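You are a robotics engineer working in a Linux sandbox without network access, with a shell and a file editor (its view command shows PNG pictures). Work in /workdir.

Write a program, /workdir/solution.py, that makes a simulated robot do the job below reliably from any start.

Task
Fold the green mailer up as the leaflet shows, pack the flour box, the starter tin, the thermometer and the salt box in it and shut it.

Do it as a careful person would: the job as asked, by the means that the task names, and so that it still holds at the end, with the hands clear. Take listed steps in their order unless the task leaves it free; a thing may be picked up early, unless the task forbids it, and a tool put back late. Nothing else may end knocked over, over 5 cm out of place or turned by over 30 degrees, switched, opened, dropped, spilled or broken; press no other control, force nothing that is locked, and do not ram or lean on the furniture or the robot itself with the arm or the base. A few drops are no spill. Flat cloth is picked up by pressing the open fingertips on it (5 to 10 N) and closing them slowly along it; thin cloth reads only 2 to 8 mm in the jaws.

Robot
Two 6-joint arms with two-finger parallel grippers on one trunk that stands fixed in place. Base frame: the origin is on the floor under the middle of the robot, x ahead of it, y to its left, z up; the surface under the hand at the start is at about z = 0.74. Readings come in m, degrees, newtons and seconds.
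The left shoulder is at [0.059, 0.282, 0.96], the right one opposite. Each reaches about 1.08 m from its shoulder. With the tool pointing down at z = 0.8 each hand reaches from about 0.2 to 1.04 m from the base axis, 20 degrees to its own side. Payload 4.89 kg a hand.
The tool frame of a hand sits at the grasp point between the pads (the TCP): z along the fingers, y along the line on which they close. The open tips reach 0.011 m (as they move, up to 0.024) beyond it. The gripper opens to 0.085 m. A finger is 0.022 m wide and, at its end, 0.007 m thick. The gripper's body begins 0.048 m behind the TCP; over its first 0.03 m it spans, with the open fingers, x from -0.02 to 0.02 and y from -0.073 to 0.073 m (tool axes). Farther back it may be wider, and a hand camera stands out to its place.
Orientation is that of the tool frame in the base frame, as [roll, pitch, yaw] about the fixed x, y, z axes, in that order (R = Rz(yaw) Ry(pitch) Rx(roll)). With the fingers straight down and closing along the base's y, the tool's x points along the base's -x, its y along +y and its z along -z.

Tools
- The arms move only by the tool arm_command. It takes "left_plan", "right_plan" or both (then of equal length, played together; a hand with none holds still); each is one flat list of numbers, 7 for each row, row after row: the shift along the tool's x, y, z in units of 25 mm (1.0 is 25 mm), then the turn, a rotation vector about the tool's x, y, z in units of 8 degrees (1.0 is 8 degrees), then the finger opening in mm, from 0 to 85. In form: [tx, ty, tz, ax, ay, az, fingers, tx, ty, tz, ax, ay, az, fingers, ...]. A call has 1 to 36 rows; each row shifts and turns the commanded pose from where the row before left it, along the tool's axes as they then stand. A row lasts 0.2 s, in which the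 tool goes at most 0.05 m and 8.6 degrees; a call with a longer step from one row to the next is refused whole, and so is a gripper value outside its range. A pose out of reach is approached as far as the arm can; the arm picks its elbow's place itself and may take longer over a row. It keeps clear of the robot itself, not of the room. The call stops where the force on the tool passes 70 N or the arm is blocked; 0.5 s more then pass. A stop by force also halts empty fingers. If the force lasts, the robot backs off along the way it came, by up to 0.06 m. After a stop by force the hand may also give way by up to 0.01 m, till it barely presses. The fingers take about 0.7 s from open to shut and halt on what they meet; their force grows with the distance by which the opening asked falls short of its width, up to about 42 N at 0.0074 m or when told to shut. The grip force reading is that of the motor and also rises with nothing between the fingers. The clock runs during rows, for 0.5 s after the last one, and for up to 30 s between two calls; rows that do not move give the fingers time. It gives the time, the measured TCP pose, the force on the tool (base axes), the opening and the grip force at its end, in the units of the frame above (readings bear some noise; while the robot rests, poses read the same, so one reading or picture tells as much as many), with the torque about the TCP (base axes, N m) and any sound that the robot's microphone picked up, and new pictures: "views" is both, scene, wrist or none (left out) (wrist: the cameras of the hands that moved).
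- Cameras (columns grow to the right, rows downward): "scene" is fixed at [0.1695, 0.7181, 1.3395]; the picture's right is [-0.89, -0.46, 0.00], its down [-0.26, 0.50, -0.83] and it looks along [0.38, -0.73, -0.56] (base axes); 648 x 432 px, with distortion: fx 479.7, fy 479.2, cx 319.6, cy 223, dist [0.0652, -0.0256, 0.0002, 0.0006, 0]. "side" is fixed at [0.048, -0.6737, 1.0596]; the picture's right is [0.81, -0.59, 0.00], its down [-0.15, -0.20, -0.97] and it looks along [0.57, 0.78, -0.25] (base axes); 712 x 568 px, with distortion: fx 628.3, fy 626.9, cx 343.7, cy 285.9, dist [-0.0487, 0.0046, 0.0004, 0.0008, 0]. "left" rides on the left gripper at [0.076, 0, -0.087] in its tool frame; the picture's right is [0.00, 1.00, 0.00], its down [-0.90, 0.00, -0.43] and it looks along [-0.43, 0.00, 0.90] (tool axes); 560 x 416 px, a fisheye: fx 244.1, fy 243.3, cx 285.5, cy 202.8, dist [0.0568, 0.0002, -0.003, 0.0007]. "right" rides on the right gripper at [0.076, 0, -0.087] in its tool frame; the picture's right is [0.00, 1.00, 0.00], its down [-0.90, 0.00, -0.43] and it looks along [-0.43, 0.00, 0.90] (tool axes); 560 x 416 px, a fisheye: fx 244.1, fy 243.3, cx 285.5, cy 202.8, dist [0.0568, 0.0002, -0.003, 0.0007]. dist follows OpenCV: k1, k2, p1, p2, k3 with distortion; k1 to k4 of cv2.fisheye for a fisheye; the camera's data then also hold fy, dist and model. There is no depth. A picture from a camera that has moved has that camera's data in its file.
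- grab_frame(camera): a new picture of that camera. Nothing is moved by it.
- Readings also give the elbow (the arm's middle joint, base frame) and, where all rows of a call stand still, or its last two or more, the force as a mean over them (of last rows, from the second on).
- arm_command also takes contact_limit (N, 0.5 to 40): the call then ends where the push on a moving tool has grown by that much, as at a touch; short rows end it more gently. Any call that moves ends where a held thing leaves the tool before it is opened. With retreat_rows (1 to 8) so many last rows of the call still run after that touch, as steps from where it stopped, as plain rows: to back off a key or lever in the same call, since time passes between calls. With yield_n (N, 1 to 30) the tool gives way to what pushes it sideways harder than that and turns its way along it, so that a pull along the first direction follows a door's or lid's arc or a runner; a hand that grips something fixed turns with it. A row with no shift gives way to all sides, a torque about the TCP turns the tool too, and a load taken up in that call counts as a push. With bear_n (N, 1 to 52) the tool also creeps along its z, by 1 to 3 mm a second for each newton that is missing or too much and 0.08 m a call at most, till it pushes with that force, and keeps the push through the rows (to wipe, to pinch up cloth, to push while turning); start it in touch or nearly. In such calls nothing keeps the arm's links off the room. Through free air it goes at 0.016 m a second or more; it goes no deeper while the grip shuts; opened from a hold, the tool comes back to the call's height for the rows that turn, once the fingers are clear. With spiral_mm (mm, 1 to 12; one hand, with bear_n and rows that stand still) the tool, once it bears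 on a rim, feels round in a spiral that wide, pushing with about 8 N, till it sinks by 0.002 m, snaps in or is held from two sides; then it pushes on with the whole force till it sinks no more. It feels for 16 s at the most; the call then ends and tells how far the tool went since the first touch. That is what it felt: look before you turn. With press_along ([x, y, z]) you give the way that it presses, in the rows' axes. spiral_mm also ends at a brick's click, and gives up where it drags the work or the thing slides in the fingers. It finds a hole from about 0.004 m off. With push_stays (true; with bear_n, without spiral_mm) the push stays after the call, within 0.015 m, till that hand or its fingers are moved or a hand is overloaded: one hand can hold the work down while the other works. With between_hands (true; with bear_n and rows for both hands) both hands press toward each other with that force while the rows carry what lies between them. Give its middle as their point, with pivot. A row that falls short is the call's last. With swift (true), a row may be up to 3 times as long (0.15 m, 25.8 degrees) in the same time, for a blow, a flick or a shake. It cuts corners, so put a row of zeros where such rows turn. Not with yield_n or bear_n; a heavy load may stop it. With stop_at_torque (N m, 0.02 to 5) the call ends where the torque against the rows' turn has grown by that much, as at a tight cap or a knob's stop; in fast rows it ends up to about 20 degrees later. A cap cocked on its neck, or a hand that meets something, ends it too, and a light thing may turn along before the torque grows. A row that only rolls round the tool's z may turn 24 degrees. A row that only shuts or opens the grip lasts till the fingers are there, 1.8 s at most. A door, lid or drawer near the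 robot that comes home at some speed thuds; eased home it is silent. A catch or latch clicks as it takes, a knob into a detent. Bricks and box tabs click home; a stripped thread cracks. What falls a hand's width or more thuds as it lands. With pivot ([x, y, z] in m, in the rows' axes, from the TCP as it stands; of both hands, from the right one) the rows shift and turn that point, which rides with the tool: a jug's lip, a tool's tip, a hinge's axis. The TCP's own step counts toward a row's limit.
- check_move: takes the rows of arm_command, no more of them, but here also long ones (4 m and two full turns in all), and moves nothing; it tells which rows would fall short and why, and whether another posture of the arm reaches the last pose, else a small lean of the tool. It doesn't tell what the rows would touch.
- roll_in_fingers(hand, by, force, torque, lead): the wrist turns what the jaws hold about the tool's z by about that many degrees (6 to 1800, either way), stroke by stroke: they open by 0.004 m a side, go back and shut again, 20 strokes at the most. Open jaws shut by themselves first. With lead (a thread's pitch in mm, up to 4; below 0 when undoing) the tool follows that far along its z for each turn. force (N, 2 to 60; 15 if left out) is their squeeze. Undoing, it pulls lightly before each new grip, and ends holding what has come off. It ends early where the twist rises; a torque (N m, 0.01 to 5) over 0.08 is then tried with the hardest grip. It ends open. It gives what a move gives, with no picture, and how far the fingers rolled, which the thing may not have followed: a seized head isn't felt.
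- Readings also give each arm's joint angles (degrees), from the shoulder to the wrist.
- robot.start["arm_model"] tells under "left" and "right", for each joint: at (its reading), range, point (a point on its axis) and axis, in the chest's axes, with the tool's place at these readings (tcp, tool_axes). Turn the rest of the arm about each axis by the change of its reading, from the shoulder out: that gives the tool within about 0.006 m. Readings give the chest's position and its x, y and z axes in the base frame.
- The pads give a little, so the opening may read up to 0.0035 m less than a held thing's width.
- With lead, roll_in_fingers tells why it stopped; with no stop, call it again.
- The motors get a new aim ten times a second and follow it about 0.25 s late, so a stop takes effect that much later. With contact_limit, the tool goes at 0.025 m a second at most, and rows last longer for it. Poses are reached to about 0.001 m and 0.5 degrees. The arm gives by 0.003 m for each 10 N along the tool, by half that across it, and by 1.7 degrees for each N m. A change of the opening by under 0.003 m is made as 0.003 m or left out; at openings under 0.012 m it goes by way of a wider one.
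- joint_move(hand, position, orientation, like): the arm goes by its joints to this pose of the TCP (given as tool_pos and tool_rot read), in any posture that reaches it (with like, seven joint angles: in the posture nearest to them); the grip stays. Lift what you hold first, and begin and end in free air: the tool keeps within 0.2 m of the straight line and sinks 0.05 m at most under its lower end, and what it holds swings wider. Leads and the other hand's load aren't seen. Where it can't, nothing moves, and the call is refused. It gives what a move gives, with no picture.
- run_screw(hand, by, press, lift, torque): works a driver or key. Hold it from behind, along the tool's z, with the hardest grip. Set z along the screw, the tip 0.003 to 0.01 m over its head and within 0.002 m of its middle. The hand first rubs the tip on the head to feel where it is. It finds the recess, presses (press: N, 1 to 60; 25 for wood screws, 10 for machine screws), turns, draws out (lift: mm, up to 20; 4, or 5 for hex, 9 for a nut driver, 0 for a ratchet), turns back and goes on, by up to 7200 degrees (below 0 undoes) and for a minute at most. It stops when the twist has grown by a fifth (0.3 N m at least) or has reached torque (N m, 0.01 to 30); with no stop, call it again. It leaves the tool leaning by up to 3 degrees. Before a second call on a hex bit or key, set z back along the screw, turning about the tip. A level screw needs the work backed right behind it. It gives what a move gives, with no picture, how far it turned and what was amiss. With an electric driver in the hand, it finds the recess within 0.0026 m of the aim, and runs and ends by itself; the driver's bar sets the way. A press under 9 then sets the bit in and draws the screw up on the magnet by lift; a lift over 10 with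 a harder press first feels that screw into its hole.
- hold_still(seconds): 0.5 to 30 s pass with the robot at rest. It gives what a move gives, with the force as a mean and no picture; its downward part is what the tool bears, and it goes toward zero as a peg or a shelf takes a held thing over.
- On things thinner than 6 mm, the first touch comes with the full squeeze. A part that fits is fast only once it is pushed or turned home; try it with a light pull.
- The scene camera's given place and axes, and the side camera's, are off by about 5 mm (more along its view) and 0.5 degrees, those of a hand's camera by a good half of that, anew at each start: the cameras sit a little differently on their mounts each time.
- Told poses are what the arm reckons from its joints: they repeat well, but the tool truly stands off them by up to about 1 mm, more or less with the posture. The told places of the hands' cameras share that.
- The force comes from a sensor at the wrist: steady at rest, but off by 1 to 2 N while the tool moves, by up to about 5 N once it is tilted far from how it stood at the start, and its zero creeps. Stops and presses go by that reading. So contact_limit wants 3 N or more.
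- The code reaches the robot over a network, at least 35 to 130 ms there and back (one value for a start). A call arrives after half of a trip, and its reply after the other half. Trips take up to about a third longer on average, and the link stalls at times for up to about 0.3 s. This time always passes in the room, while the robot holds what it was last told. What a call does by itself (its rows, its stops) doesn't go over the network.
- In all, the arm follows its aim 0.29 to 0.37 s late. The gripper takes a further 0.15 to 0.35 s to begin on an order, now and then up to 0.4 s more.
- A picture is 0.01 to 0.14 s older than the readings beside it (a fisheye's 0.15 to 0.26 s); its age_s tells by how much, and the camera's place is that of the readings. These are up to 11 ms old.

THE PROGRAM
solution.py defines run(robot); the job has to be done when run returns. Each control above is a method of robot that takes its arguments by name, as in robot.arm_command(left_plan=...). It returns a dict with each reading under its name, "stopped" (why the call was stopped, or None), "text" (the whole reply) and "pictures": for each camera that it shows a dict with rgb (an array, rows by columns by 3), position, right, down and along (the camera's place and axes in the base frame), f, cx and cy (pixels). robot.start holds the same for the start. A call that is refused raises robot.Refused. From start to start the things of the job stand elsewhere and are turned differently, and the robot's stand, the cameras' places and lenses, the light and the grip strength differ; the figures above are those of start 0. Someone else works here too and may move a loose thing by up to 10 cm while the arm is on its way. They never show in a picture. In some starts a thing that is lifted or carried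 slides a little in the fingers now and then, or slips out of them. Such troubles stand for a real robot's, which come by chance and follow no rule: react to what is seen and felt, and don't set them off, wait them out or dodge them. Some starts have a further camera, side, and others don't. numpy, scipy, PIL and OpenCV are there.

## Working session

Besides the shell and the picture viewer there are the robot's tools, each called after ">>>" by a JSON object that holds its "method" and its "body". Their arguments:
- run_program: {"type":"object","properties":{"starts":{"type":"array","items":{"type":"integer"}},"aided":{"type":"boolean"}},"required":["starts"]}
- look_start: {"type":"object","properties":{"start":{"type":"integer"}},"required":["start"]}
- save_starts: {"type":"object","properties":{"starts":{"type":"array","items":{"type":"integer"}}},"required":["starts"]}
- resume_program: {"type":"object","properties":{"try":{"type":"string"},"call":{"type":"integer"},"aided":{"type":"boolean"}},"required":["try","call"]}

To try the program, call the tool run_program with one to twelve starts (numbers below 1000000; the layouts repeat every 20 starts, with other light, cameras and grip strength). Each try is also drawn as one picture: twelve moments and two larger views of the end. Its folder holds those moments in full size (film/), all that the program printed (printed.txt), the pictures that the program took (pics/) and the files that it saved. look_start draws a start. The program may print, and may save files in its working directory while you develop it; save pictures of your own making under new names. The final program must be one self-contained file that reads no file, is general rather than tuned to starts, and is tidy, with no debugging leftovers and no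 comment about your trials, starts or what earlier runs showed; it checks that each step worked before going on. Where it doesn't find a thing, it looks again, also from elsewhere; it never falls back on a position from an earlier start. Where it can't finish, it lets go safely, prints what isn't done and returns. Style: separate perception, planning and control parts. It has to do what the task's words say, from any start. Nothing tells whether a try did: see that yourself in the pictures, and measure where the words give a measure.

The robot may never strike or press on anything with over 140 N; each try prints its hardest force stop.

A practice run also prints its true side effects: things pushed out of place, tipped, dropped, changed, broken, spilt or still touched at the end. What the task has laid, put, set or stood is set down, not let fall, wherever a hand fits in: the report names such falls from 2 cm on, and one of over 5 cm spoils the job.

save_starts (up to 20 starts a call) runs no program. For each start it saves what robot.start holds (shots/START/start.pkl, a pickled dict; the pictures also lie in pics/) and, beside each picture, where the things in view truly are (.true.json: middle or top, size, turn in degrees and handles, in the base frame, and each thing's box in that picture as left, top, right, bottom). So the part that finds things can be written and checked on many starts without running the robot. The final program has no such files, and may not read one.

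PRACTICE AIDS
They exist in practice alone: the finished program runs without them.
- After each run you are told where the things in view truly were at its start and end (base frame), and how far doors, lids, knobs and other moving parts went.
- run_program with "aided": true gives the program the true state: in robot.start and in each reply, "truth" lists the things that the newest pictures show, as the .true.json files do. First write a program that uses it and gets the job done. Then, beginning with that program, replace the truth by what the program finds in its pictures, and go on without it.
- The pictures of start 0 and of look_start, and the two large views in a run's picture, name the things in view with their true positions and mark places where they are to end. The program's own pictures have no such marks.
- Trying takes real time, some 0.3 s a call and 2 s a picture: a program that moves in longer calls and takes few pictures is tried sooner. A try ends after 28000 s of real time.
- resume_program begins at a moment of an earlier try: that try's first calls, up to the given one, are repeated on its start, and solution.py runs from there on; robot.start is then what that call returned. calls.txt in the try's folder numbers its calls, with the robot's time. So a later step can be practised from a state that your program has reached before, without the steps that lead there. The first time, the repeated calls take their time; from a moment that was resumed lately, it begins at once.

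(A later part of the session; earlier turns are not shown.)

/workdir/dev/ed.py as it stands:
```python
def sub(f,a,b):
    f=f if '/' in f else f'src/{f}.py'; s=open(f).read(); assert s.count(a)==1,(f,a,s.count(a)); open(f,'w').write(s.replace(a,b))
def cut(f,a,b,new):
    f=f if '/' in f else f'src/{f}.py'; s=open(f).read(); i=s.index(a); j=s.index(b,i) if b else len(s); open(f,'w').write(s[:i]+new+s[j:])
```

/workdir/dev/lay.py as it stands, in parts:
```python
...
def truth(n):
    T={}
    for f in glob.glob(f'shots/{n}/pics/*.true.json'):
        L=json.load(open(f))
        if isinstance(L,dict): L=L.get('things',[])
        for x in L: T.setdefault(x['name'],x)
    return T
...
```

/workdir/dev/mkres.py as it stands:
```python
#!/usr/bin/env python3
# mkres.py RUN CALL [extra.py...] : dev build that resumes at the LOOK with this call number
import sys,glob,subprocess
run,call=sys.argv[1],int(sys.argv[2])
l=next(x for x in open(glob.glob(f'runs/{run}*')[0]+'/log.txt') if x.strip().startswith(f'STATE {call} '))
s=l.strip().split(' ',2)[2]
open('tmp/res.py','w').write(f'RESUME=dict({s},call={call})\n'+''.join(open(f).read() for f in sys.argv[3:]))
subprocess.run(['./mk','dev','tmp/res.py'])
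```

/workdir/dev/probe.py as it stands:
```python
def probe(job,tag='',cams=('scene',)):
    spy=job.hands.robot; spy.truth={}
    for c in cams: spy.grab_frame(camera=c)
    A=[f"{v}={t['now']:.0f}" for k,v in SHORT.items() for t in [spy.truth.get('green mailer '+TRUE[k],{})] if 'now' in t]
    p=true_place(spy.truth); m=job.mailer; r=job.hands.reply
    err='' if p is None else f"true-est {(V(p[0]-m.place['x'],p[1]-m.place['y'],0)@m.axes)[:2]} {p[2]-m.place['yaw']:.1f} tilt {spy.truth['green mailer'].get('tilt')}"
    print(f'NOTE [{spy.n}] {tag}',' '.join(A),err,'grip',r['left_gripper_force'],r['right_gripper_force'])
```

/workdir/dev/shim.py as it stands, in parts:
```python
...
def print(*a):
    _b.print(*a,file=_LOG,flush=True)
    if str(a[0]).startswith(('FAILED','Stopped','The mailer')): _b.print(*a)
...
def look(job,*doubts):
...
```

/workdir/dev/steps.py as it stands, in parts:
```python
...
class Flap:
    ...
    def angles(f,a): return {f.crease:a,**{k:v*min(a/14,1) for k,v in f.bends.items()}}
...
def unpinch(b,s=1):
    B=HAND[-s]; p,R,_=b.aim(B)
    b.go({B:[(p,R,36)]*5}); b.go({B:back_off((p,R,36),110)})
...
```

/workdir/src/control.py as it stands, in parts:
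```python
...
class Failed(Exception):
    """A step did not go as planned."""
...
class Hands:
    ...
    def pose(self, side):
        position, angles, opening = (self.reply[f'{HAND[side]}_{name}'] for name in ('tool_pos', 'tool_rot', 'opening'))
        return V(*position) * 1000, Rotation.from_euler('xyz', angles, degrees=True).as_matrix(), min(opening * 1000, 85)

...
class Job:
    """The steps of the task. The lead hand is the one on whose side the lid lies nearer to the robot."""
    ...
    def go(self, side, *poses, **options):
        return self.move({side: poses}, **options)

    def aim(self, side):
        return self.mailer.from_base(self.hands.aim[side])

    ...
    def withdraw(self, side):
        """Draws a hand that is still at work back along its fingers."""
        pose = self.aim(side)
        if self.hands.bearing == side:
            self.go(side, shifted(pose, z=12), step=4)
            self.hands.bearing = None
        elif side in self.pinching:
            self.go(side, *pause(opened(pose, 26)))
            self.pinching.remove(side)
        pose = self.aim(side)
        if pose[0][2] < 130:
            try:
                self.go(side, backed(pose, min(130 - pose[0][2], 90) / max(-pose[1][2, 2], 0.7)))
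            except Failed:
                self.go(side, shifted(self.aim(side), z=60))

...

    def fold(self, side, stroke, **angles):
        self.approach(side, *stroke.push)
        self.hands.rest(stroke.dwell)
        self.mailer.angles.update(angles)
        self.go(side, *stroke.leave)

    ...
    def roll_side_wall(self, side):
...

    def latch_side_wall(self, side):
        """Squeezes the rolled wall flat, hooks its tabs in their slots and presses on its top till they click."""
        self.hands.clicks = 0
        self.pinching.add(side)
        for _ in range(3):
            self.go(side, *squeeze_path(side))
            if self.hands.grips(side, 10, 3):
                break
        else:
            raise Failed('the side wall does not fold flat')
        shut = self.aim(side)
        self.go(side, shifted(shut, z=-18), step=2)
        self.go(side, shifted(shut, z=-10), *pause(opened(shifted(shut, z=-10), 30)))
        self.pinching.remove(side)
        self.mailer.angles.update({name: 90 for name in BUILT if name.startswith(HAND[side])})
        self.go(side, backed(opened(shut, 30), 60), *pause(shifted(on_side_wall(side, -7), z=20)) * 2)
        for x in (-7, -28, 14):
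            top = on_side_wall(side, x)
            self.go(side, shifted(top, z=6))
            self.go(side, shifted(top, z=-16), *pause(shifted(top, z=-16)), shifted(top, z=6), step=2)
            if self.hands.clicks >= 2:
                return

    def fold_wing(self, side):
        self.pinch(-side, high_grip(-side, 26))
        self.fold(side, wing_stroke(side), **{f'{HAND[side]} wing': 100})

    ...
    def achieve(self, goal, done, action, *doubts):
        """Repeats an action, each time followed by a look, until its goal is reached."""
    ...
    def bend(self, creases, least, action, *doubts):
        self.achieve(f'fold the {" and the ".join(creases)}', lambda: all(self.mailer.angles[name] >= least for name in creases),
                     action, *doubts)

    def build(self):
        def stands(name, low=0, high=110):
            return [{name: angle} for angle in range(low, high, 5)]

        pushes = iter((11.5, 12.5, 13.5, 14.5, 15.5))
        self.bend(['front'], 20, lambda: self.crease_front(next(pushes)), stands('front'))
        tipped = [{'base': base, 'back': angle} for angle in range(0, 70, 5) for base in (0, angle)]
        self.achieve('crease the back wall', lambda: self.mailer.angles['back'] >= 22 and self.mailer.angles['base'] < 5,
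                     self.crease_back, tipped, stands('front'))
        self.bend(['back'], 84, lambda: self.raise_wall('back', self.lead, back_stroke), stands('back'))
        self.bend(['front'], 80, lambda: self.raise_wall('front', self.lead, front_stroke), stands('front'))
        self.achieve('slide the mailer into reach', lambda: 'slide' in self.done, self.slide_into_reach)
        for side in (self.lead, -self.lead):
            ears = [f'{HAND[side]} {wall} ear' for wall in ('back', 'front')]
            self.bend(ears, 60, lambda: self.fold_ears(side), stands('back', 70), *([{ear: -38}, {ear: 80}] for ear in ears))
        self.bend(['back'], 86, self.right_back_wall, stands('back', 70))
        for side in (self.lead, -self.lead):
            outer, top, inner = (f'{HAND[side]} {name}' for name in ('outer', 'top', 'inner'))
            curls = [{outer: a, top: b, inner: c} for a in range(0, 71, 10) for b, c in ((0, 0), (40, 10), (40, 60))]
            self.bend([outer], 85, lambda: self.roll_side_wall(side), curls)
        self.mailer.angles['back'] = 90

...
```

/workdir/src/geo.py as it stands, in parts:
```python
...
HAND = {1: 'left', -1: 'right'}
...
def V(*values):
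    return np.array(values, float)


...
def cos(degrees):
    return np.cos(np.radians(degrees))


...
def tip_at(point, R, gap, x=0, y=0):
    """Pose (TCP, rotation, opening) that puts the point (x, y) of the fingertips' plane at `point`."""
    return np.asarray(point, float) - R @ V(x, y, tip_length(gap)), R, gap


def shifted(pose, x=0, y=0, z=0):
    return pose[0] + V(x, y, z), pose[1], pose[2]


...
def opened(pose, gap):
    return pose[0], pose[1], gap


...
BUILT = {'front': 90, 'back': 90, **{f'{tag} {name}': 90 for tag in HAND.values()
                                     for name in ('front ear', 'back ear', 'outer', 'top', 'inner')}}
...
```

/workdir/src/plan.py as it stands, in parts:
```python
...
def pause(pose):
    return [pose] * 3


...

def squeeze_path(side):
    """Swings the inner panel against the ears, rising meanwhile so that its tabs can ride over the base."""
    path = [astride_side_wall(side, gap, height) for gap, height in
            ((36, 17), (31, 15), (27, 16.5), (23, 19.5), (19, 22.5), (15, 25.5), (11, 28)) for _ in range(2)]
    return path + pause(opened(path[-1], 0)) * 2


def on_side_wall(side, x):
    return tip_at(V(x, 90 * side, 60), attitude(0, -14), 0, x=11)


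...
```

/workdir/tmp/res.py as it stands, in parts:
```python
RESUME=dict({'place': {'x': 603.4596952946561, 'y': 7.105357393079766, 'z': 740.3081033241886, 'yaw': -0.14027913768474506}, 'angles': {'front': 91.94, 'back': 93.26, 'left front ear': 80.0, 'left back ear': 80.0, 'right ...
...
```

```bash
cd /workdir && cat > tmp/e.py <<'E'
exec(open('dev/ed.py').read())
cut('control','    def latch_side_wall(self, side):','    def fold_wing(self, side):','''    def latch_side_wall(self, side):
        """Squeezes the rolled wall flat and slides down it, which draws its tabs into their slots; then presses it home."""
        self.hands.clicks = 0
        self.pinching.add(side)
        for gap in (8, 7, 6):
            self.go(side, *squeeze_path(side, gap))
            flat = self.hands.pose(side)[2] < 12
            if flat:
                self.go(side, shifted(self.aim(side), z=-20), step=2)
            if self.hands.clicks >= 2:
                break
        if not flat:
            raise Failed('the side wall does not fold flat')
        self.withdraw(side)
        top = on_side_wall(side)
        self.go(side, *pause(shifted(top, z=20)) * 2, shifted(top, z=6))
        self.go(side, shifted(top, z=-16), *pause(shifted(top, z=-16)), shifted(top, z=6), step=2)
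        if self.hands.clicks < 2:
            raise Failed('the tabs of the side wall did not click')
        self.mailer.angles.update({name: 90 for name in BUILT if name.startswith(HAND[side])})

''')
sub('control',"""            self.bend([outer], 85, lambda: self.roll_side_wall(side), curls)
""","""            self.achieve(f'latch the {HAND[side]} side wall', lambda: self.mailer.angles[inner] == 90,
                         lambda: self.roll_side_wall(side), curls)
""")
sub('plan','''def squeeze_path(side):
    """Swings the inner panel against the ears, rising meanwhile so that its tabs can ride over the base."""
''','''def squeeze_path(side, last_gap):
    """Swings the inner panel against the ears, rising meanwhile so that its tabs can ride over the base; ends in a light grip."""
''')
sub('plan','pause(opened(path[-1], 0)) * 2\n\n\ndef on_side_wall(side, x):\n    return tip_at(V(x, 90','pause(opened(path[-1], last_gap)) * 2\n\n\ndef on_side_wall(side):\n    return tip_at(V(-7, 90')
E
python3 tmp/e.py; cat dev/ed.py; grep -n "def latch_side_wall" -A26 src/control.py; grep -n "def squeeze_path" -A12 src/plan.py
```

```text
def sub(f,a,b):
    f=f if '/' in f else f'src/{f}.py'; s=open(f).read(); assert s.count(a)==1,(f,a,s.count(a)); open(f,'w').write(s.replace(a,b))
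def cut(f,a,b,new):
    f=f if '/' in f else f'src/{f}.py'; s=open(f).read(); i=s.index(a); j=s.index(b,i) if b else len(s); open(f,'w').write(s[:i]+new+s[j:])
372:    def latch_side_wall(self, side):
373-        """Squeezes the rolled wall flat and slides down it, which draws its tabs into their slots; then presses it home."""
374-        self.hands.clicks = 0
375-        self.pinching.add(side)
376-        for gap in (8, 7, 6):
377-            self.go(side, *squeeze_path(side, gap))
378-            flat = self.hands.pose(side)[2] < 12
379-            if flat:
380-                self.go(side, shifted(self.aim(side), z=-20), step=2)
381-            if self.hands.clicks >= 2:
382-                break
383-        if not flat:
384-            raise Failed('the side wall does not fold flat')
385-        self.withdraw(side)
386-        top = on_side_wall(side)
387-        self.go(side, *pause(shifted(top, z=20)) * 2, shifted(top, z=6))
388-        self.go(side, shifted(top, z=-16), *pause(shifted(top, z=-16)), shifted(top, z=6), step=2)
389-        if self.hands.clicks < 2:
390-            raise Failed('the tabs of the side wall did not click')
391-        self.mailer.angles.update({name: 90 for name in BUILT if name.startswith(HAND[side])})
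392-
393-    def fold_wing(self, side):
394-        self.pinch(-side, high_grip(-side, 26))
395-        self.fold(side, wing_stroke(side), **{f'{HAND[side]} wing': 100})
396-
397-    def hold_rim(self):
398-        self.press(-self.lead, rim_hold(-self.lead), 32)
260:def squeeze_path(side, last_gap):
261-    """Swings the inner panel against the ears, rising meanwhile so that its tabs can ride over the base; ends in a light grip."""
262-    path = [astride_side_wall(side, gap, height) for gap, height in
263-            ((36, 17), (31, 15), (27, 16.5), (23, 19.5), (19, 22.5), (15, 25.5), (11, 28)) for _ in range(2)]
264-    return path + pause(opened(path[-1], last_gap)) * 2
265-
266-
267-def on_side_wall(side):
268-    return tip_at(V(-7, 90 * side, 60), attitude(0, -14), 0, x=11)
269-
270-
271-def wing_stroke(side):
272-    name = f'{HAND[side]} wing'
```

```bash
cd /workdir && cat > tmp/e.py <<'E'
exec(open('dev/ed.py').read())
sub('control','''        self.pinching.add(side)
        for gap in (8, 7, 6):
            self.go(side, *squeeze_path(side, gap))
''','''        for gap in (8, 7, 6):
            self.pinching.add(side)
            self.go(side, *squeeze_path(side, gap))
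''')
sub('control','''z=-20), step=2)
            if self.hands.clicks >= 2:''','''z=-20), step=2)
            self.unpinch(side)
            if self.hands.clicks >= 2:''')
sub('control','''            self.go(side, *pause(opened(pose, 26)))
            self.pinching.remove(side)
''','''            self.unpinch(side)
''')
sub('control','''        pose = self.aim(side)
        if self.hands.bearing == side:
            self.go(side, shifted(pose, z=12), step=4)
''','''        if self.hands.bearing == side:
            self.go(side, shifted(self.aim(side), z=12), step=4)
''')
sub('control','''    def fold(self, side, stroke, **angles):''','''    def unpinch(self, side):
        self.go(side, *pause(opened(self.aim(side), 26)))
        self.pinching.remove(side)

    def fold(self, side, stroke, **angles):''')
E
python3 tmp/e.py
cat > tmp/p1.py <<'E'
for k in ('left outer','left top','left inner'): RESUME['angles'][k]=0
RESUME['angles'].update({'left front ear':80,'left back ear':80})
_go=Job.go
def probe(job,tag='',cams=('scene','right')):
    spy=job.hands.robot; spy.truth={}
    for c in cams: spy.grab_frame(camera=c)
    a=[spy.truth.get('green mailer left '+k,{}).get('now',np.nan) for k in ('outer wall','wall top','inner wall')]
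    tab=94+57.2*cos(a[0])+7.5*cos(a[0]+a[1])+57*cos(sum(a))-1.5
    print(f'NOTE [{spy.n}]',a,f"tab {tab:.1f} tilt {spy.truth['green mailer'].get('tilt')} gf {job.hands.reply['left_gripper_force']}")
def go(job,side,*poses,**o):
    r=_go(job,side,*poses,**o)
    if side==1: probe(job)
    return r
Job.go=go
def build(job):
    for side in (1,-1):
        outer, top, inner = (f'{HAND[side]} {name}' for name in ('outer', 'top', 'inner'))
        curls = [{outer: a, top: b, inner: c} for a in range(0, 71, 10) for b, c in ((0, 0), (40, 10), (40, 60))]
        job.look(curls)
        job.achieve(f'latch the {HAND[side]} side wall', lambda: job.mailer.angles[inner] == 90, lambda: job.roll_side_wall(side), curls)
        Job.go=_go
    raise Failed('end')
Job.build=build
Job.give_up=lambda job:None
def init2(job,robot,_i=Job.__init__):
    _i(job,robot); job.find_mailer=lambda:None
Job.__init__=init2
E
python3 dev/mkres.py 058_start131 195 dev/probe.py tmp/p1.py
```

```text
(no output)
```

>>> {"method": "resume_program", "body": {"try": "058_start131", "call": 195, "aided": true}}

```text
start 131: the program ran to its end; ended at 566 s after 77 calls; force stops 0; side effects: none; picture: runs/066_start131/film.png
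truly, at the start (base frame, m): green mailer middle [0.54, 0.008, 0.741], turned -71.0 degrees; flour box middle [0.486, 0.314, 0.748], turned -147.0 degrees; green mailer inside top [0.543, 0.009, 0.743], turned -71.0 degrees; starter tin middle [0.385, 0.254, 0.749], turned -99.0 degrees; thermometer middle [0.487, -0.36, 0.748], turned 47.0 degrees; salt box middle [0.688, -0.338, 0.748], turned 123.0 degrees; green mailer right inner wall middle [0.599, -0.169, 0.741], turned to 0.0 degrees (shut 90.0, open 0.0); green mailer right wall top middle [0.589, -0.139, 0.741], turned to 0.0 degrees (shut 90.0, open 0.0); green mailer right front ear middle [0.499, -0.126, 0.741], turned to -0.0 degrees (shut 90.0, open 0.0); green mailer right outer wall middle [0.579, -0.108, 0.741], turned to -0.0 degrees (shut 90.0, open 0.0); letter o block middle [0.572, -0.515, 0.753], turned -170.0 degrees; green mailer left inner wall middle [0.48, 0.185, 0.741], turned to 0.0 degrees (shut 90.0, open 0.0); letter h block middle [0.502, -0.525, 0.753], turned -87.0 degrees; green mailer left back ear middle [0.581, 0.142, 0.741], turned to 0.0 degrees (shut 90.0, open 0.0); green mailer left wall top middle [0.49, 0.155, 0.741], turned to 0.0 degrees (shut 90.0, open 0.0); green mailer right back ear middle [0.653, -0.073, 0.741], turned to 0.0 degrees (shut 90.0, open 0.0)
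truly, at the end (base frame, m): green mailer middle [0.606, 0.005, 0.741], turned -91.0 degrees; flour box middle [0.486, 0.314, 0.748], turned -147.0 degrees; green mailer inside top [0.61, 0.005, 0.743], turned -91.0 degrees; starter tin middle [0.385, 0.254, 0.749], turned -99.0 degrees; thermometer middle [0.487, -0.36, 0.748], turned 47.0 degrees; salt box middle [0.688, -0.338, 0.748], turned 123.0 degrees; green mailer left lid wing middle [0.662, 0.108, 0.853], turned to 1.1 degrees (shut 90.0, open 0.0); green mailer right lid wing middle [0.66, -0.098, 0.853], turned to 0.1 degrees (shut 90.0, open 0.0); green mailer tuck flap middle [0.66, 0.005, 0.93], turned to 1.0 degrees (shut 90.0, open 0.0); green mailer left wall top middle [0.608, 0.096, 0.799], turned to 93.1 degrees (shut 90.0, open 0.0); green mailer right wall top middle [0.605, -0.085, 0.8], turned to 89.2 degrees (shut 90.0, open 0.0); green mailer left outer wall middle [0.608, 0.099, 0.771], turned to 89.5 degrees (shut 90.0, open 0.0); green mailer left back ear middle [0.638, 0.095, 0.769], turned to 89.5 degrees (shut 90.0, open 0.0); green mailer right outer wall middle [0.605, -0.088, 0.771], turned to 89.5 degrees (shut 90.0, open 0.0); green mailer left inner wall middle [0.608, 0.092, 0.771], turned to 86.2 degrees (shut 90.0, open 0.0); green mailer right back ear middle [0.636, -0.085, 0.769], turned to 89.5 degrees (shut 90.0, open 0.0)
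truly, parts that move: green mailer right inner wall turns from 90 (shut) to 0 (open) degrees: 0 at the start, 0 to 109.2 on the way, 90.1 at the end; green mailer right wall top turns from 90 (shut) to 0 (open) degrees: 0 at the start, 0 to 98.2 on the way, 89.2 at the end; green mailer right front ear turns from 90 (shut) to 0 (open) degrees: -0 at the start, -0 to 89.5 on the way, 89.5 at the end; green mailer right outer wall turns from 90 (shut) to 0 (open) degrees: -0 at the start, -0 to 89.9 on the way, 89.5 at the end; green mailer left inner wall turns from 90 (shut) to 0 (open) degrees: 0 at the start, 0 to 110.5 on the way, 86.2 at the end; green mailer left back ear turns from 90 (shut) to 0 (open) degrees: 0 at the start, 0 to 90.1 on the way, 89.5 at the end; green mailer left wall top turns from 90 (shut) to 0 (open) degrees: 0 at the start, 0 to 93.2 on the way, 93.1 at the end; green mailer right back ear turns from 90 (shut) to 0 (open) degrees: 0 at the start, 0 to 89.5 on the way, 89.5 at the end
Stopped: end. Not done: fold it up, pack it, shut it.
```

```bash
cd /workdir && ./nt 066 'B|L|lw|r[a-z]+' | cut -c1-260
```

```text
LOOK [199] t446 q [0.72] at 604.3 3.1 -0.4 err [ 0.3 -2.4] -0.4 | F=92 B=90 lfe=80 lbe=80/90 lo=83/90 lt=48/70 li=63/106 rfe=80 rbe=80/85
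DO [199] roll_side_wall 1
[207] [90.5, 69.7, 105.7] tab 80.9 tilt 0 gf 35.3 | l [-12.2 89.7 87.4] F[-1.3 6.6 20.7] g0.0
[211] [51.1, 54.4, 62.4] tab 70.7 tilt 0 gf 35.7 | l [-12.3 180.1 80.4] F[ 1. -2.2 2. ] g0.0
[214] [86.3, 54.1, 62.4] tab 37.9 tilt 0 gf 1.1 | l [-12.9 85.8 69. ] F[ 0.6 -0.5 1.7] g42.0
[217] [87.7, 67.0, 75.3] tab 51.4 tilt 0 gf 0.9 | l [-12.6 77.2 45.1] F[ 0.2 -0.4 1.9] g42.5
[220] [90.0, 69.2, 110.5] tab 85.2 tilt 2 gf 4.6 | l [-12.6 91.3 51.6] F[ 1.3 1.6 -4.4] g9.6
[221] ['heard: click, click']
[223] [89.7, 80.4, 100.0] tab 85.5 tilt 0 gf 4.3 | l [-12.3 91.3 36.3] F[0.1 1.2 7.9] g9.6
[226] [89.6, 80.4, 98.8] tab 84.3 tilt 0 gf 0.0 | l [-12.4 91.3 36. ] F[ 0. -0.9 1.2] g25.9
[229] [89.6, 80.4, 98.8] tab 84.3 tilt 0 gf 0.0 | l [-25.7 91.9 122.4] F[ 0.5 -0.3 0.4] g25.9
[232] [89.6, 80.4, 98.8] tab 84.3 tilt 0 gf 33.2 | l [-3.6 90.7 92.3] F[0.1 0. 1.4] g0.0
[235] [89.5, 93.2, 86.1] tab 84.3 tilt 0 gf 33.6 | l [-3.6 91. 92.2] F[ 0.4 -0.9 0.8] g0.0
[238] [89.5, 93.2, 86.1] tab 84.3 tilt 0 gf 33.5 | l [-13.8 91.3 130.2] F[ 0.2 -1.1 1.1] g0.0
LOOK [244] t504 q [0.69] at 605.6 4.4 -0.9 err [ 0.5 -1. ] -0.2 | F=92/90 B=90 lfe=90 lbe=90/90 lo=90/90 lt=90/93 li=90/86 rfe=80/82 rbe=80/85
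LOOK [248] t506 q [0.7] at 605.4 4.7 -0.9 err [ 0.6 -0.3] -0.0 | F=92 B=90 lfe=90 lbe=90/90 lo=90/90 lt=90/93 li=90/86 rfe=80 rbe=80/85
DO [248] roll_side_wall -1
[261] ['heard: click, click']
LOOK [272] t566 q [0.66] at 605.9 7.5 -0.6 err [-0.5 2.2] 0.3 | F=94/90 B=89 lfe=90 lbe=90/90 lo=90/90 lt=90/93 li=90/86 rfe=90/90 rbe=90/90 ro=90/90 rt=90/89 ri=90/90
Stopped: end. Not done: fold it up, pack it, shut it.
```

```bash
cd /workdir
rm -rf old/src_067; cp -r src old/src_067; ./mk dev
```

```text
(no output)
```

>>> {"method": "run_program", "body": {"starts": [204,209,215,211,200,202,203,207,212,218]}}

```text
start 204: the program ran to its end; ended at 800 s after 384 calls; force stops 0; side effects: none; picture: runs/067_start204/film.png
truly, at the start (base frame, m): green mailer middle [0.588, 0.011, 0.741], turned -72.0 degrees; flour box middle [0.642, 0.309, 0.748], turned -124.0 degrees; green mailer inside top [0.592, 0.012, 0.743], turned -72.0 degrees; starter tin middle [0.536, 0.395, 0.749], turned -150.0 degrees; thermometer middle [0.762, -0.197, 0.748], turned -154.0 degrees; salt box middle [0.623, -0.252, 0.748], turned -169.0 degrees; letter o block middle [0.672, -0.415, 0.753], turned -170.0 degrees; letter h block middle [0.602, -0.425, 0.753], turned -87.0 degrees; green mailer right inner wall middle [0.646, -0.167, 0.741], turned to 0.0 degrees (shut 90.0, open 0.0); green mailer right wall top middle [0.636, -0.137, 0.741], turned to 0.0 degrees (shut 90.0, open 0.0); letter s block middle [0.537, -0.42, 0.753], turned -82.0 degrees; green mailer right outer wall middle [0.626, -0.106, 0.741], turned to -0.0 degrees (shut 90.0, open 0.0); post cap middle [0.517, 0.504, 0.746], turned -90.0 degrees; letter u block middle [0.532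, -0.485, 0.753], turned -100.0 degrees; green mailer right front ear middle [0.545, -0.123, 0.741], turned to -0.0 degrees (shut 90.0, open 0.0); green mailer right back ear middle [0.701, -0.072, 0.741], turned to 0.0 degrees (shut 90.0, open 0.0)
truly, at the end (base frame, m): green mailer middle [0.599, 0.012, 0.741], turned -89.0 degrees; flour box middle [0.599, 0.046, 0.751], turned -179.0 degrees; green mailer inside top [0.603, 0.012, 0.743], turned -89.0 degrees; starter tin middle [0.599, 0.05, 0.769], turned -151.0 degrees; thermometer middle [0.599, -0.019, 0.751], turned -179.0 degrees; salt box middle [0.596, -0.019, 0.768], turned -178.0 degrees; green mailer left wall top middle [0.597, 0.103, 0.799], turned to 92.3 degrees (shut 90.0, open 0.0); green mailer right wall top middle [0.601, -0.078, 0.799], turned to 91.3 degrees (shut 90.0, open 0.0); green mailer left outer wall middle [0.597, 0.106, 0.771], turned to 89.5 degrees (shut 90.0, open 0.0); green mailer left back ear middle [0.627, 0.103, 0.769], turned to 89.5 degrees (shut 90.0, open 0.0); green mailer right outer wall middle [0.601, -0.081, 0.771], turned to 89.5 degrees (shut 90.0, open 0.0); green mailer left lid wing middle [0.598, 0.09, 0.777], turned to 100.7 degrees (shut 90.0, open 0.0); green mailer right back ear middle [0.631, -0.077, 0.769], turned to 89.5 degrees (shut 90.0, open 0.0); green mailer left inner wall middle [0.597, 0.099, 0.771], turned to 87.0 degrees (shut 90.0, open 0.0); green mailer right lid wing middle [0.601, -0.065, 0.777], turned to 102.4 degrees (shut 90.0, open 0.0); green mailer right inner wall middle [0.6, -0.074, 0.771], turned to 88.0 degrees (shut 90.0, open 0.0)
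truly, parts that move: green mailer right inner wall turns from 90 (shut) to 0 (open) degrees: 0 at the start, 0 to 109.5 on the way, 88 at the end; green mailer right wall top turns from 90 (shut) to 0 (open) degrees: 0 at the start, -0.8 to 98.5 on the way, 91.3 at the end; green mailer right outer wall turns from 90 (shut) to 0 (open) degrees: -0 at the start, -0 to 89.9 on the way, 89.5 at the end; green mailer right front ear turns from 90 (shut) to 0 (open) degrees: -0 at the start, -72.9 to 143.3 on the way, 89.5 at the end; green mailer right back ear turns from 90 (shut) to 0 (open) degrees: 0 at the start, -75.5 to 153 on the way, 89.5 at the end; green mailer left inner wall turns from 90 (shut) to 0 (open) degrees: 0 at the start, 0 to 110.5 on the way, 87 at the end; green mailer left wall top turns from 90 (shut) to 0 (open) degrees: 0 at the start, 0 to 99 on the way, 92.3 at the end; green mailer left outer wall turns from 90 (shut) to 0 (open) degrees: -0 at the start, -0 to 90.1 on the way, 89.5 at the end
The mailer is folded, packed and shut.

start 209: the program ran to its end; ended at 809 s after 385 calls; force stops 0; side effects: none; picture: runs/067_start209/film.png
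truly, at the start (base frame, m): green mailer middle [0.635, 0.044, 0.741], turned -107.0 degrees; flour box middle [0.861, 0.242, 0.748], turned -133.0 degrees; green mailer inside top [0.638, 0.043, 0.743], turned -107.0 degrees; starter tin middle [0.601, 0.293, 0.749], turned -132.0 degrees; thermometer middle [0.574, -0.353, 0.748], turned -30.0 degrees; salt box middle [0.753, -0.315, 0.748], turned -24.0 degrees; green mailer left front ear middle [0.59, 0.177, 0.741], turned to -0.0 degrees (shut 90.0, open 0.0); green mailer left inner wall middle [0.69, 0.222, 0.741], turned to 0.0 degrees (shut 90.0, open 0.0); green mailer left wall top middle [0.68, 0.192, 0.741], turned to 0.0 degrees (shut 90.0, open 0.0); green mailer left outer wall middle [0.671, 0.161, 0.741], turned to -0.0 degrees (shut 90.0, open 0.0); green mailer front wall middle [0.556, 0.069, 0.741], turned to 0.0 degrees (shut 90.0, open 0.0); green mailer left back ear middle [0.746, 0.129, 0.741], turned to 0.0 degrees (shut 90.0, open 0.0); post cap middle [0.567, 0.454, 0.746], turned -90.0 degrees; letter s block middle [0.587, -0.47, 0.753], turned -82.0 degrees; letter h block middle [0.652, -0.475, 0.753], turned -87.0 degrees; letter o block middle [0.722, -0.465, 0.753], turned -170.0 degrees
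truly, at the end (base frame, m): green mailer middle [0.598, 0.004, 0.741], turned -93.0 degrees; flour box middle [0.598, 0.038, 0.751], turned 177.0 degrees; green mailer inside top [0.602, 0.004, 0.743], turned -93.0 degrees; starter tin middle [0.6, 0.04, 0.769], turned -133.0 degrees; thermometer middle [0.598, -0.028, 0.751], turned -3.0 degrees; salt box middle [0.596, -0.028, 0.768], turned -3.0 degrees; green mailer right wall top middle [0.594, -0.086, 0.799], turned to 92.1 degrees (shut 90.0, open 0.0); green mailer left wall top middle [0.602, 0.094, 0.8], turned to 90.2 degrees (shut 90.0, open 0.0); green mailer right outer wall middle [0.594, -0.09, 0.771], turned to 89.5 degrees (shut 90.0, open 0.0); green mailer left outer wall middle [0.602, 0.097, 0.771], turned to 89.5 degrees (shut 90.0, open 0.0); green mailer right back ear middle [0.624, -0.088, 0.769], turned to 89.5 degrees (shut 90.0, open 0.0); green mailer left back ear middle [0.632, 0.092, 0.769], turned to 89.5 degrees (shut 90.0, open 0.0); green mailer right lid wing middle [0.596, -0.074, 0.777], turned to 102.1 degrees (shut 90.0, open 0.0); green mailer left lid wing middle [0.603, 0.081, 0.777], turned to 101.4 degrees (shut 90.0, open 0.0); green mailer right inner wall middle [0.594, -0.083, 0.771], turned to 87.2 degrees (shut 90.0, open 0.0); green mailer left inner wall middle [0.602, 0.09, 0.771], turned to 89.1 degrees (shut 90.0, open 0.0)
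truly, parts that move: green mailer left front ear turns from 90 (shut) to 0 (open) degrees: -0 at the start, -67.8 to 145.8 on the way, 89.5 at the end; green mailer left inner wall turns from 90 (shut) to 0 (open) degrees: 0 at the start, 0 to 109.7 on the way, 89.1 at the end; green mailer left wall top turns from 90 (shut) to 0 (open) degrees: 0 at the start, -0.8 to 98.2 on the way, 90.2 at the end; green mailer left outer wall turns from 90 (shut) to 0 (open) degrees: -0 at the start, -0.2 to 90 on the way, 89.5 at the end; green mailer front wall turns from 90 (shut) to 0 (open) degrees: 0 at the start, 0 to 159.4 on the way, 89.6 at the end; green mailer left back ear turns from 90 (shut) to 0 (open) degrees: 0 at the start, -75 to 150.8 on the way, 89.5 at the end; green mailer right inner wall turns from 90 (shut) to 0 (open) degrees: 0 at the start, 0 to 110.2 on the way, 87.2 at the end; green mailer right wall top turns from 90 (shut) to 0 (open) degrees: 0 at the start, 0 to 98.6 on the way, 92.1 at the end
The mailer is folded, packed and shut.

start 215: the program ran to its end; ended at 896 s after 424 calls; force stops 1, the hardest at 70 N; side effects: none; picture: runs/067_start215/film.png
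truly, at the start (base frame, m): green mailer middle [0.578, 0.039, 0.741], turned -119.0 degrees; flour box middle [0.715, 0.319, 0.748], turned -179.0 degrees; green mailer inside top [0.582, 0.037, 0.743], turned -119.0 degrees; starter tin middle [0.466, 0.387, 0.749], turned -177.0 degrees; thermometer middle [0.464, -0.288, 0.748], turned 98.0 degrees; salt box middle [0.623, -0.24, 0.748], turned 56.0 degrees; green mailer right wall top middle [0.504, -0.097, 0.741], turned to 0.0 degrees (shut 90.0, open 0.0); green mailer right inner wall middle [0.488, -0.125, 0.741], turned to 0.0 degrees (shut 90.0, open 0.0); green mailer right back ear middle [0.595, -0.1, 0.741], turned to 0.0 degrees (shut 90.0, open 0.0); green mailer right outer wall middle [0.519, -0.069, 0.741], turned to -0.0 degrees (shut 90.0, open 0.0); green mailer right lid wing middle [0.673, -0.131, 0.741], turned to 0.0 degrees (shut 90.0, open 0.0); green mailer right front ear middle [0.452, -0.022, 0.741], turned to -0.0 degrees (shut 90.0, open 0.0); green mailer back wall middle [0.651, -0.002, 0.741], turned to -0.0 degrees (shut 90.0, open 0.0); green mailer left inner wall middle [0.669, 0.202, 0.741], turned to 0.0 degrees (shut 90.0, open 0.0); warmer lid middle [0.737, 0.53, 0.755], turned -90.0 degrees; green mailer left wall top middle [0.653, 0.174, 0.741], turned to 0.0 degrees (shut 90.0, open 0.0)
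truly, at the end (base frame, m): green mailer middle [0.601, 0.036, 0.741], turned -91.0 degrees; flour box middle [0.601, 0.071, 0.751], turned 178.0 degrees; green mailer inside top [0.605, 0.036, 0.743], turned -91.0 degrees; starter tin middle [0.602, 0.075, 0.769], turned -175.0 degrees; thermometer middle [0.603, 0.005, 0.751], turned 89.0 degrees; salt box middle [0.602, 0.004, 0.768], turned -1.0 degrees; green mailer right wall top middle [0.599, -0.054, 0.799], turned to 92.0 degrees (shut 90.0, open 0.0); green mailer left wall top middle [0.603, 0.127, 0.8], turned to 90.4 degrees (shut 90.0, open 0.0); green mailer right outer wall middle [0.599, -0.057, 0.771], turned to 89.5 degrees (shut 90.0, open 0.0); green mailer right back ear middle [0.629, -0.054, 0.769], turned to 89.5 degrees (shut 90.0, open 0.0); green mailer left outer wall middle [0.603, 0.13, 0.771], turned to 89.5 degrees (shut 90.0, open 0.0); green mailer right lid wing middle [0.601, -0.042, 0.777], turned to 101.0 degrees (shut 90.0, open 0.0); green mailer left back ear middle [0.633, 0.126, 0.769], turned to 89.5 degrees (shut 90.0, open 0.0); green mailer right inner wall middle [0.599, -0.05, 0.771], turned to 87.3 degrees (shut 90.0, open 0.0); green mailer left lid wing middle [0.604, 0.114, 0.777], turned to 101.4 degrees (shut 90.0, open 0.0); green mailer left inner wall middle [0.603, 0.123, 0.771], turned to 88.8 degrees (shut 90.0, open 0.0)
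truly, parts that move: green mailer right wall top turns from 90 (shut) to 0 (open) degrees: 0 at the start, 0 to 98.9 on the way, 92 at the end; green mailer right inner wall turns from 90 (shut) to 0 (open) degrees: 0 at the start, 0 to 109.4 on the way, 87.3 at the end; green mailer right back ear turns from 90 (shut) to 0 (open) degrees: 0 at the start, -74.9 to 149 on the way, 89.5 at the end; green mailer right outer wall turns from 90 (shut) to 0 (open) degrees: -0 at the start, -0.2 to 90 on the way, 89.5 at the end; green mailer right lid wing turns from 90 (shut) to 0 (open) degrees: 0 at the start, 0 to 168.4 on the way, 101 at the end; green mailer right front ear turns from 90 (shut) to 0 (open) degrees: -0 at the start, -67.5 to 153.2 on the way, 89.5 at the end; green mailer back wall turns from 90 (shut) to 0 (open) degrees: -0 at the start, -0 to 161.3 on the way, 90.1 at the end; green mailer left inner wall turns from 90 (shut) to 0 (open) degrees: 0 at the start, 0 to 108.8 on the way, 88.8 at the end
FAILED [37] crease_front: the arm was stopped: stopped in row 1 (right hand): the force on the tool passed its limit at 70 N (the readings are from after the stop); the commanded pose is now the measured one
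FAILED [280] pack: the starter tin is not in the jaws
The mailer is folded, packed and shut.

start 211: the program ran to its end; ended at 824 s after 384 calls; force stops 0; side effects: none; picture: runs/067_start211/film.png
truly, at the start (base frame, m): green mailer middle [0.54, 0.008, 0.741], turned -71.0 degrees; flour box middle [0.486, 0.313, 0.748], turned -147.0 degrees; green mailer inside top [0.543, 0.009, 0.743], turned -71.0 degrees; starter tin middle [0.385, 0.253, 0.749], turned -99.0 degrees; thermometer middle [0.487, -0.36, 0.748], turned 47.0 degrees; salt box middle [0.688, -0.338, 0.748], turned 123.0 degrees; green mailer left inner wall middle [0.48, 0.185, 0.741], turned to 0.0 degrees (shut 90.0, open 0.0); green mailer left wall top middle [0.49, 0.155, 0.741], turned to 0.0 degrees (shut 90.0, open 0.0); green mailer left outer wall middle [0.5, 0.124, 0.741], turned to -0.0 degrees (shut 90.0, open 0.0); green mailer left back ear middle [0.581, 0.142, 0.741], turned to 0.0 degrees (shut 90.0, open 0.0); green mailer right inner wall middle [0.599, -0.169, 0.741], turned to 0.0 degrees (shut 90.0, open 0.0); green mailer left front ear middle [0.426, 0.089, 0.741], turned to -0.0 degrees (shut 90.0, open 0.0); green mailer left lid wing middle [0.663, 0.159, 0.741], turned to 0.0 degrees (shut 90.0, open 0.0); green mailer right wall top middle [0.589, -0.139, 0.741], turned to 0.0 degrees (shut 90.0, open 0.0); green mailer right front ear middle [0.499, -0.126, 0.741], turned to -0.0 degrees (shut 90.0, open 0.0); green mailer right outer wall middle [0.579, -0.108, 0.741], turned to -0.0 degrees (shut 90.0, open 0.0)
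truly, at the end (base frame, m): green mailer middle [0.587, 0.006, 0.741], turned -90.0 degrees; flour box middle [0.585, 0.041, 0.751], turned 178.0 degrees; green mailer inside top [0.591, 0.006, 0.743], turned -90.0 degrees; starter tin middle [0.585, 0.045, 0.769], turned -100.0 degrees; thermometer middle [0.588, -0.025, 0.751], turned 90.0 degrees; salt box middle [0.586, -0.025, 0.768], turned 179.0 degrees; green mailer left wall top middle [0.588, 0.096, 0.8], turned to 89.6 degrees (shut 90.0, open 0.0); green mailer right wall top middle [0.587, -0.084, 0.799], turned to 92.6 degrees (shut 90.0, open 0.0); green mailer left outer wall middle [0.588, 0.1, 0.771], turned to 89.5 degrees (shut 90.0, open 0.0); green mailer right outer wall middle [0.587, -0.087, 0.771], turned to 89.5 degrees (shut 90.0, open 0.0); green mailer left back ear middle [0.618, 0.096, 0.769], turned to 89.5 degrees (shut 90.0, open 0.0); green mailer right back ear middle [0.617, -0.084, 0.769], turned to 89.5 degrees (shut 90.0, open 0.0); green mailer left lid wing middle [0.589, 0.084, 0.777], turned to 100.9 degrees (shut 90.0, open 0.0); green mailer right lid wing middle [0.588, -0.072, 0.777], turned to 101.4 degrees (shut 90.0, open 0.0); green mailer left inner wall middle [0.588, 0.092, 0.771], turned to 89.7 degrees (shut 90.0, open 0.0); green mailer right inner wall middle [0.587, -0.08, 0.771], turned to 86.7 degrees (shut 90.0, open 0.0)
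truly, parts that move: green mailer left inner wall turns from 90 (shut) to 0 (open) degrees: 0 at the start, 0 to 110.5 on the way, 89.7 at the end; green mailer left wall top turns from 90 (shut) to 0 (open) degrees: 0 at the start, 0 to 98.4 on the way, 89.6 at the end; green mailer left outer wall turns from 90 (shut) to 0 (open) degrees: -0 at the start, -0 to 90 on the way, 89.5 at the end; green mailer left back ear turns from 90 (shut) to 0 (open) degrees: 0 at the start, -75.6 to 149.2 on the way, 89.5 at the end; green mailer right inner wall turns from 90 (shut) to 0 (open) degrees: 0 at the start, 0 to 108 on the way, 86.7 at the end; green mailer left front ear turns from 90 (shut) to 0 (open) degrees: -0 at the start, -67.2 to 148.1 on the way, 89.5 at the end; green mailer left lid wing turns from 90 (shut) to 0 (open) degrees: 0 at the start, 0 to 168.6 on the way, 100.9 at the end; green mailer right wall top turns from 90 (shut) to 0 (open) degrees: 0 at the start, -0.9 to 98.9 on the way, 92.6 at the end
The mailer is folded, packed and shut.

start 200: the program ran to its end; ended at 828 s after 397 calls; force stops 0; side effects: none; picture: runs/067_start200/film.png
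truly, at the start (base frame, m): green mailer middle [0.557, -0.039, 0.741], turned -112.0 degrees; flour box middle [0.522, 0.224, 0.748], turned 48.0 degrees; green mailer inside top [0.561, -0.041, 0.743], turned -112.0 degrees; starter tin middle [0.542, 0.39, 0.749], turned -5.0 degrees; thermometer middle [0.464, -0.306, 0.748], turned 125.0 degrees; salt box middle [0.575, -0.299, 0.748], turned -159.0 degrees; green mailer left front ear middle [0.525, 0.097, 0.741], turned to -0.0 degrees (shut 90.0, open 0.0); green mailer left inner wall middle [0.628, 0.133, 0.741], turned to 0.0 degrees (shut 90.0, open 0.0); green mailer left wall top middle [0.616, 0.104, 0.741], turned to 0.0 degrees (shut 90.0, open 0.0); green mailer left outer wall middle [0.604, 0.074, 0.741], turned to -0.0 degrees (shut 90.0, open 0.0); green mailer front wall middle [0.481, -0.008, 0.741], turned to 0.0 degrees (shut 90.0, open 0.0); green mailer left back ear middle [0.676, 0.035, 0.741], turned to 0.0 degrees (shut 90.0, open 0.0); green mailer right wall top middle [0.499, -0.183, 0.741], turned to 0.0 degrees (shut 90.0, open 0.0); green mailer right inner wall middle [0.487, -0.212, 0.741], turned to 0.0 degrees (shut 90.0, open 0.0); green mailer right outer wall middle [0.511, -0.153, 0.741], turned to -0.0 degrees (shut 90.0, open 0.0); green mailer right back ear middle [0.59, -0.175, 0.741], turned to 0.0 degrees (shut 90.0, open 0.0)
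truly, at the end (base frame, m): green mailer middle [0.603, -0.017, 0.741], turned -88.0 degrees; flour box middle [0.602, 0.016, 0.751], turned 2.0 degrees; green mailer inside top [0.607, -0.017, 0.743], turned -88.0 degrees; starter tin middle [0.601, 0.019, 0.769], turned -9.0 degrees; thermometer middle [0.603, -0.049, 0.751], turned 93.0 degrees; salt box middle [0.603, -0.049, 0.768], turned -178.0 degrees; green mailer right wall top middle [0.606, -0.107, 0.799], turned to 92.0 degrees (shut 90.0, open 0.0); green mailer left wall top middle [0.599, 0.073, 0.799], turned to 91.4 degrees (shut 90.0, open 0.0); green mailer right outer wall middle [0.606, -0.11, 0.771], turned to 89.5 degrees (shut 90.0, open 0.0); green mailer left outer wall middle [0.599, 0.077, 0.771], turned to 89.5 degrees (shut 90.0, open 0.0); green mailer right back ear middle [0.636, -0.106, 0.769], turned to 89.5 degrees (shut 90.0, open 0.0); green mailer right lid wing middle [0.607, -0.095, 0.777], turned to 101.1 degrees (shut 90.0, open 0.0); green mailer left back ear middle [0.629, 0.074, 0.769], turned to 89.5 degrees (shut 90.0, open 0.0); green mailer right inner wall middle [0.606, -0.103, 0.771], turned to 87.3 degrees (shut 90.0, open 0.0); green mailer left lid wing middle [0.601, 0.06, 0.777], turned to 103.0 degrees (shut 90.0, open 0.0); green mailer left inner wall middle [0.599, 0.069, 0.771], turned to 87.9 degrees (shut 90.0, open 0.0)
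truly, parts that move: green mailer left front ear turns from 90 (shut) to 0 (open) degrees: -0 at the start, -69.4 to 147.1 on the way, 89.5 at the end; green mailer left inner wall turns from 90 (shut) to 0 (open) degrees: 0 at the start, 0 to 108.9 on the way, 87.9 at the end; green mailer left wall top turns from 90 (shut) to 0 (open) degrees: 0 at the start, -0.8 to 98.3 on the way, 91.4 at the end; green mailer left outer wall turns from 90 (shut) to 0 (open) degrees: -0 at the start, -0 to 90.4 on the way, 89.5 at the end; green mailer front wall turns from 90 (shut) to 0 (open) degrees: 0 at the start, 0 to 159.9 on the way, 89.6 at the end; green mailer left back ear turns from 90 (shut) to 0 (open) degrees: 0 at the start, -75.8 to 154.1 on the way, 89.5 at the end; green mailer right wall top turns from 90 (shut) to 0 (open) degrees: 0 at the start, 0 to 98.1 on the way, 92 at the end; green mailer right inner wall turns from 90 (shut) to 0 (open) degrees: 0 at the start, 0 to 109.1 on the way, 87.3 at the end
The mailer is folded, packed and shut.

start 202: the program ran to its end; ended at 827 s after 387 calls; force stops 0; side effects: none; picture: runs/067_start202/film.png
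truly, at the start (base frame, m): green mailer middle [0.611, -0.046, 0.741], turned -67.0 degrees; flour box middle [0.587, 0.331, 0.748], turned 40.0 degrees; green mailer inside top [0.615, -0.044, 0.743], turned -67.0 degrees; starter tin middle [0.746, 0.195, 0.749], turned -158.0 degrees; thermometer middle [0.649, -0.324, 0.748], turned -124.0 degrees; salt box middle [0.538, -0.276, 0.748], turned 65.0 degrees; green mailer right inner wall middle [0.684, -0.217, 0.741], turned to 0.0 degrees (shut 90.0, open 0.0); green mailer right wall top middle [0.672, -0.188, 0.741], turned to 0.0 degrees (shut 90.0, open 0.0); green mailer right outer wall middle [0.659, -0.158, 0.741], turned to -0.0 degrees (shut 90.0, open 0.0); green mailer right front ear middle [0.581, -0.182, 0.741], turned to -0.0 degrees (shut 90.0, open 0.0); green mailer right back ear middle [0.731, -0.118, 0.741], turned to 0.0 degrees (shut 90.0, open 0.0); letter o block middle [0.672, -0.465, 0.753], turned -170.0 degrees; letter h block middle [0.602, -0.475, 0.753], turned -87.0 degrees; green mailer left inner wall middle [0.538, 0.126, 0.741], turned to 0.0 degrees (shut 90.0, open 0.0); green mailer right lid wing middle [0.803, -0.076, 0.741], turned to 0.0 degrees (shut 90.0, open 0.0); green mailer left wall top middle [0.55, 0.097, 0.741], turned to 0.0 degrees (shut 90.0, open 0.0)
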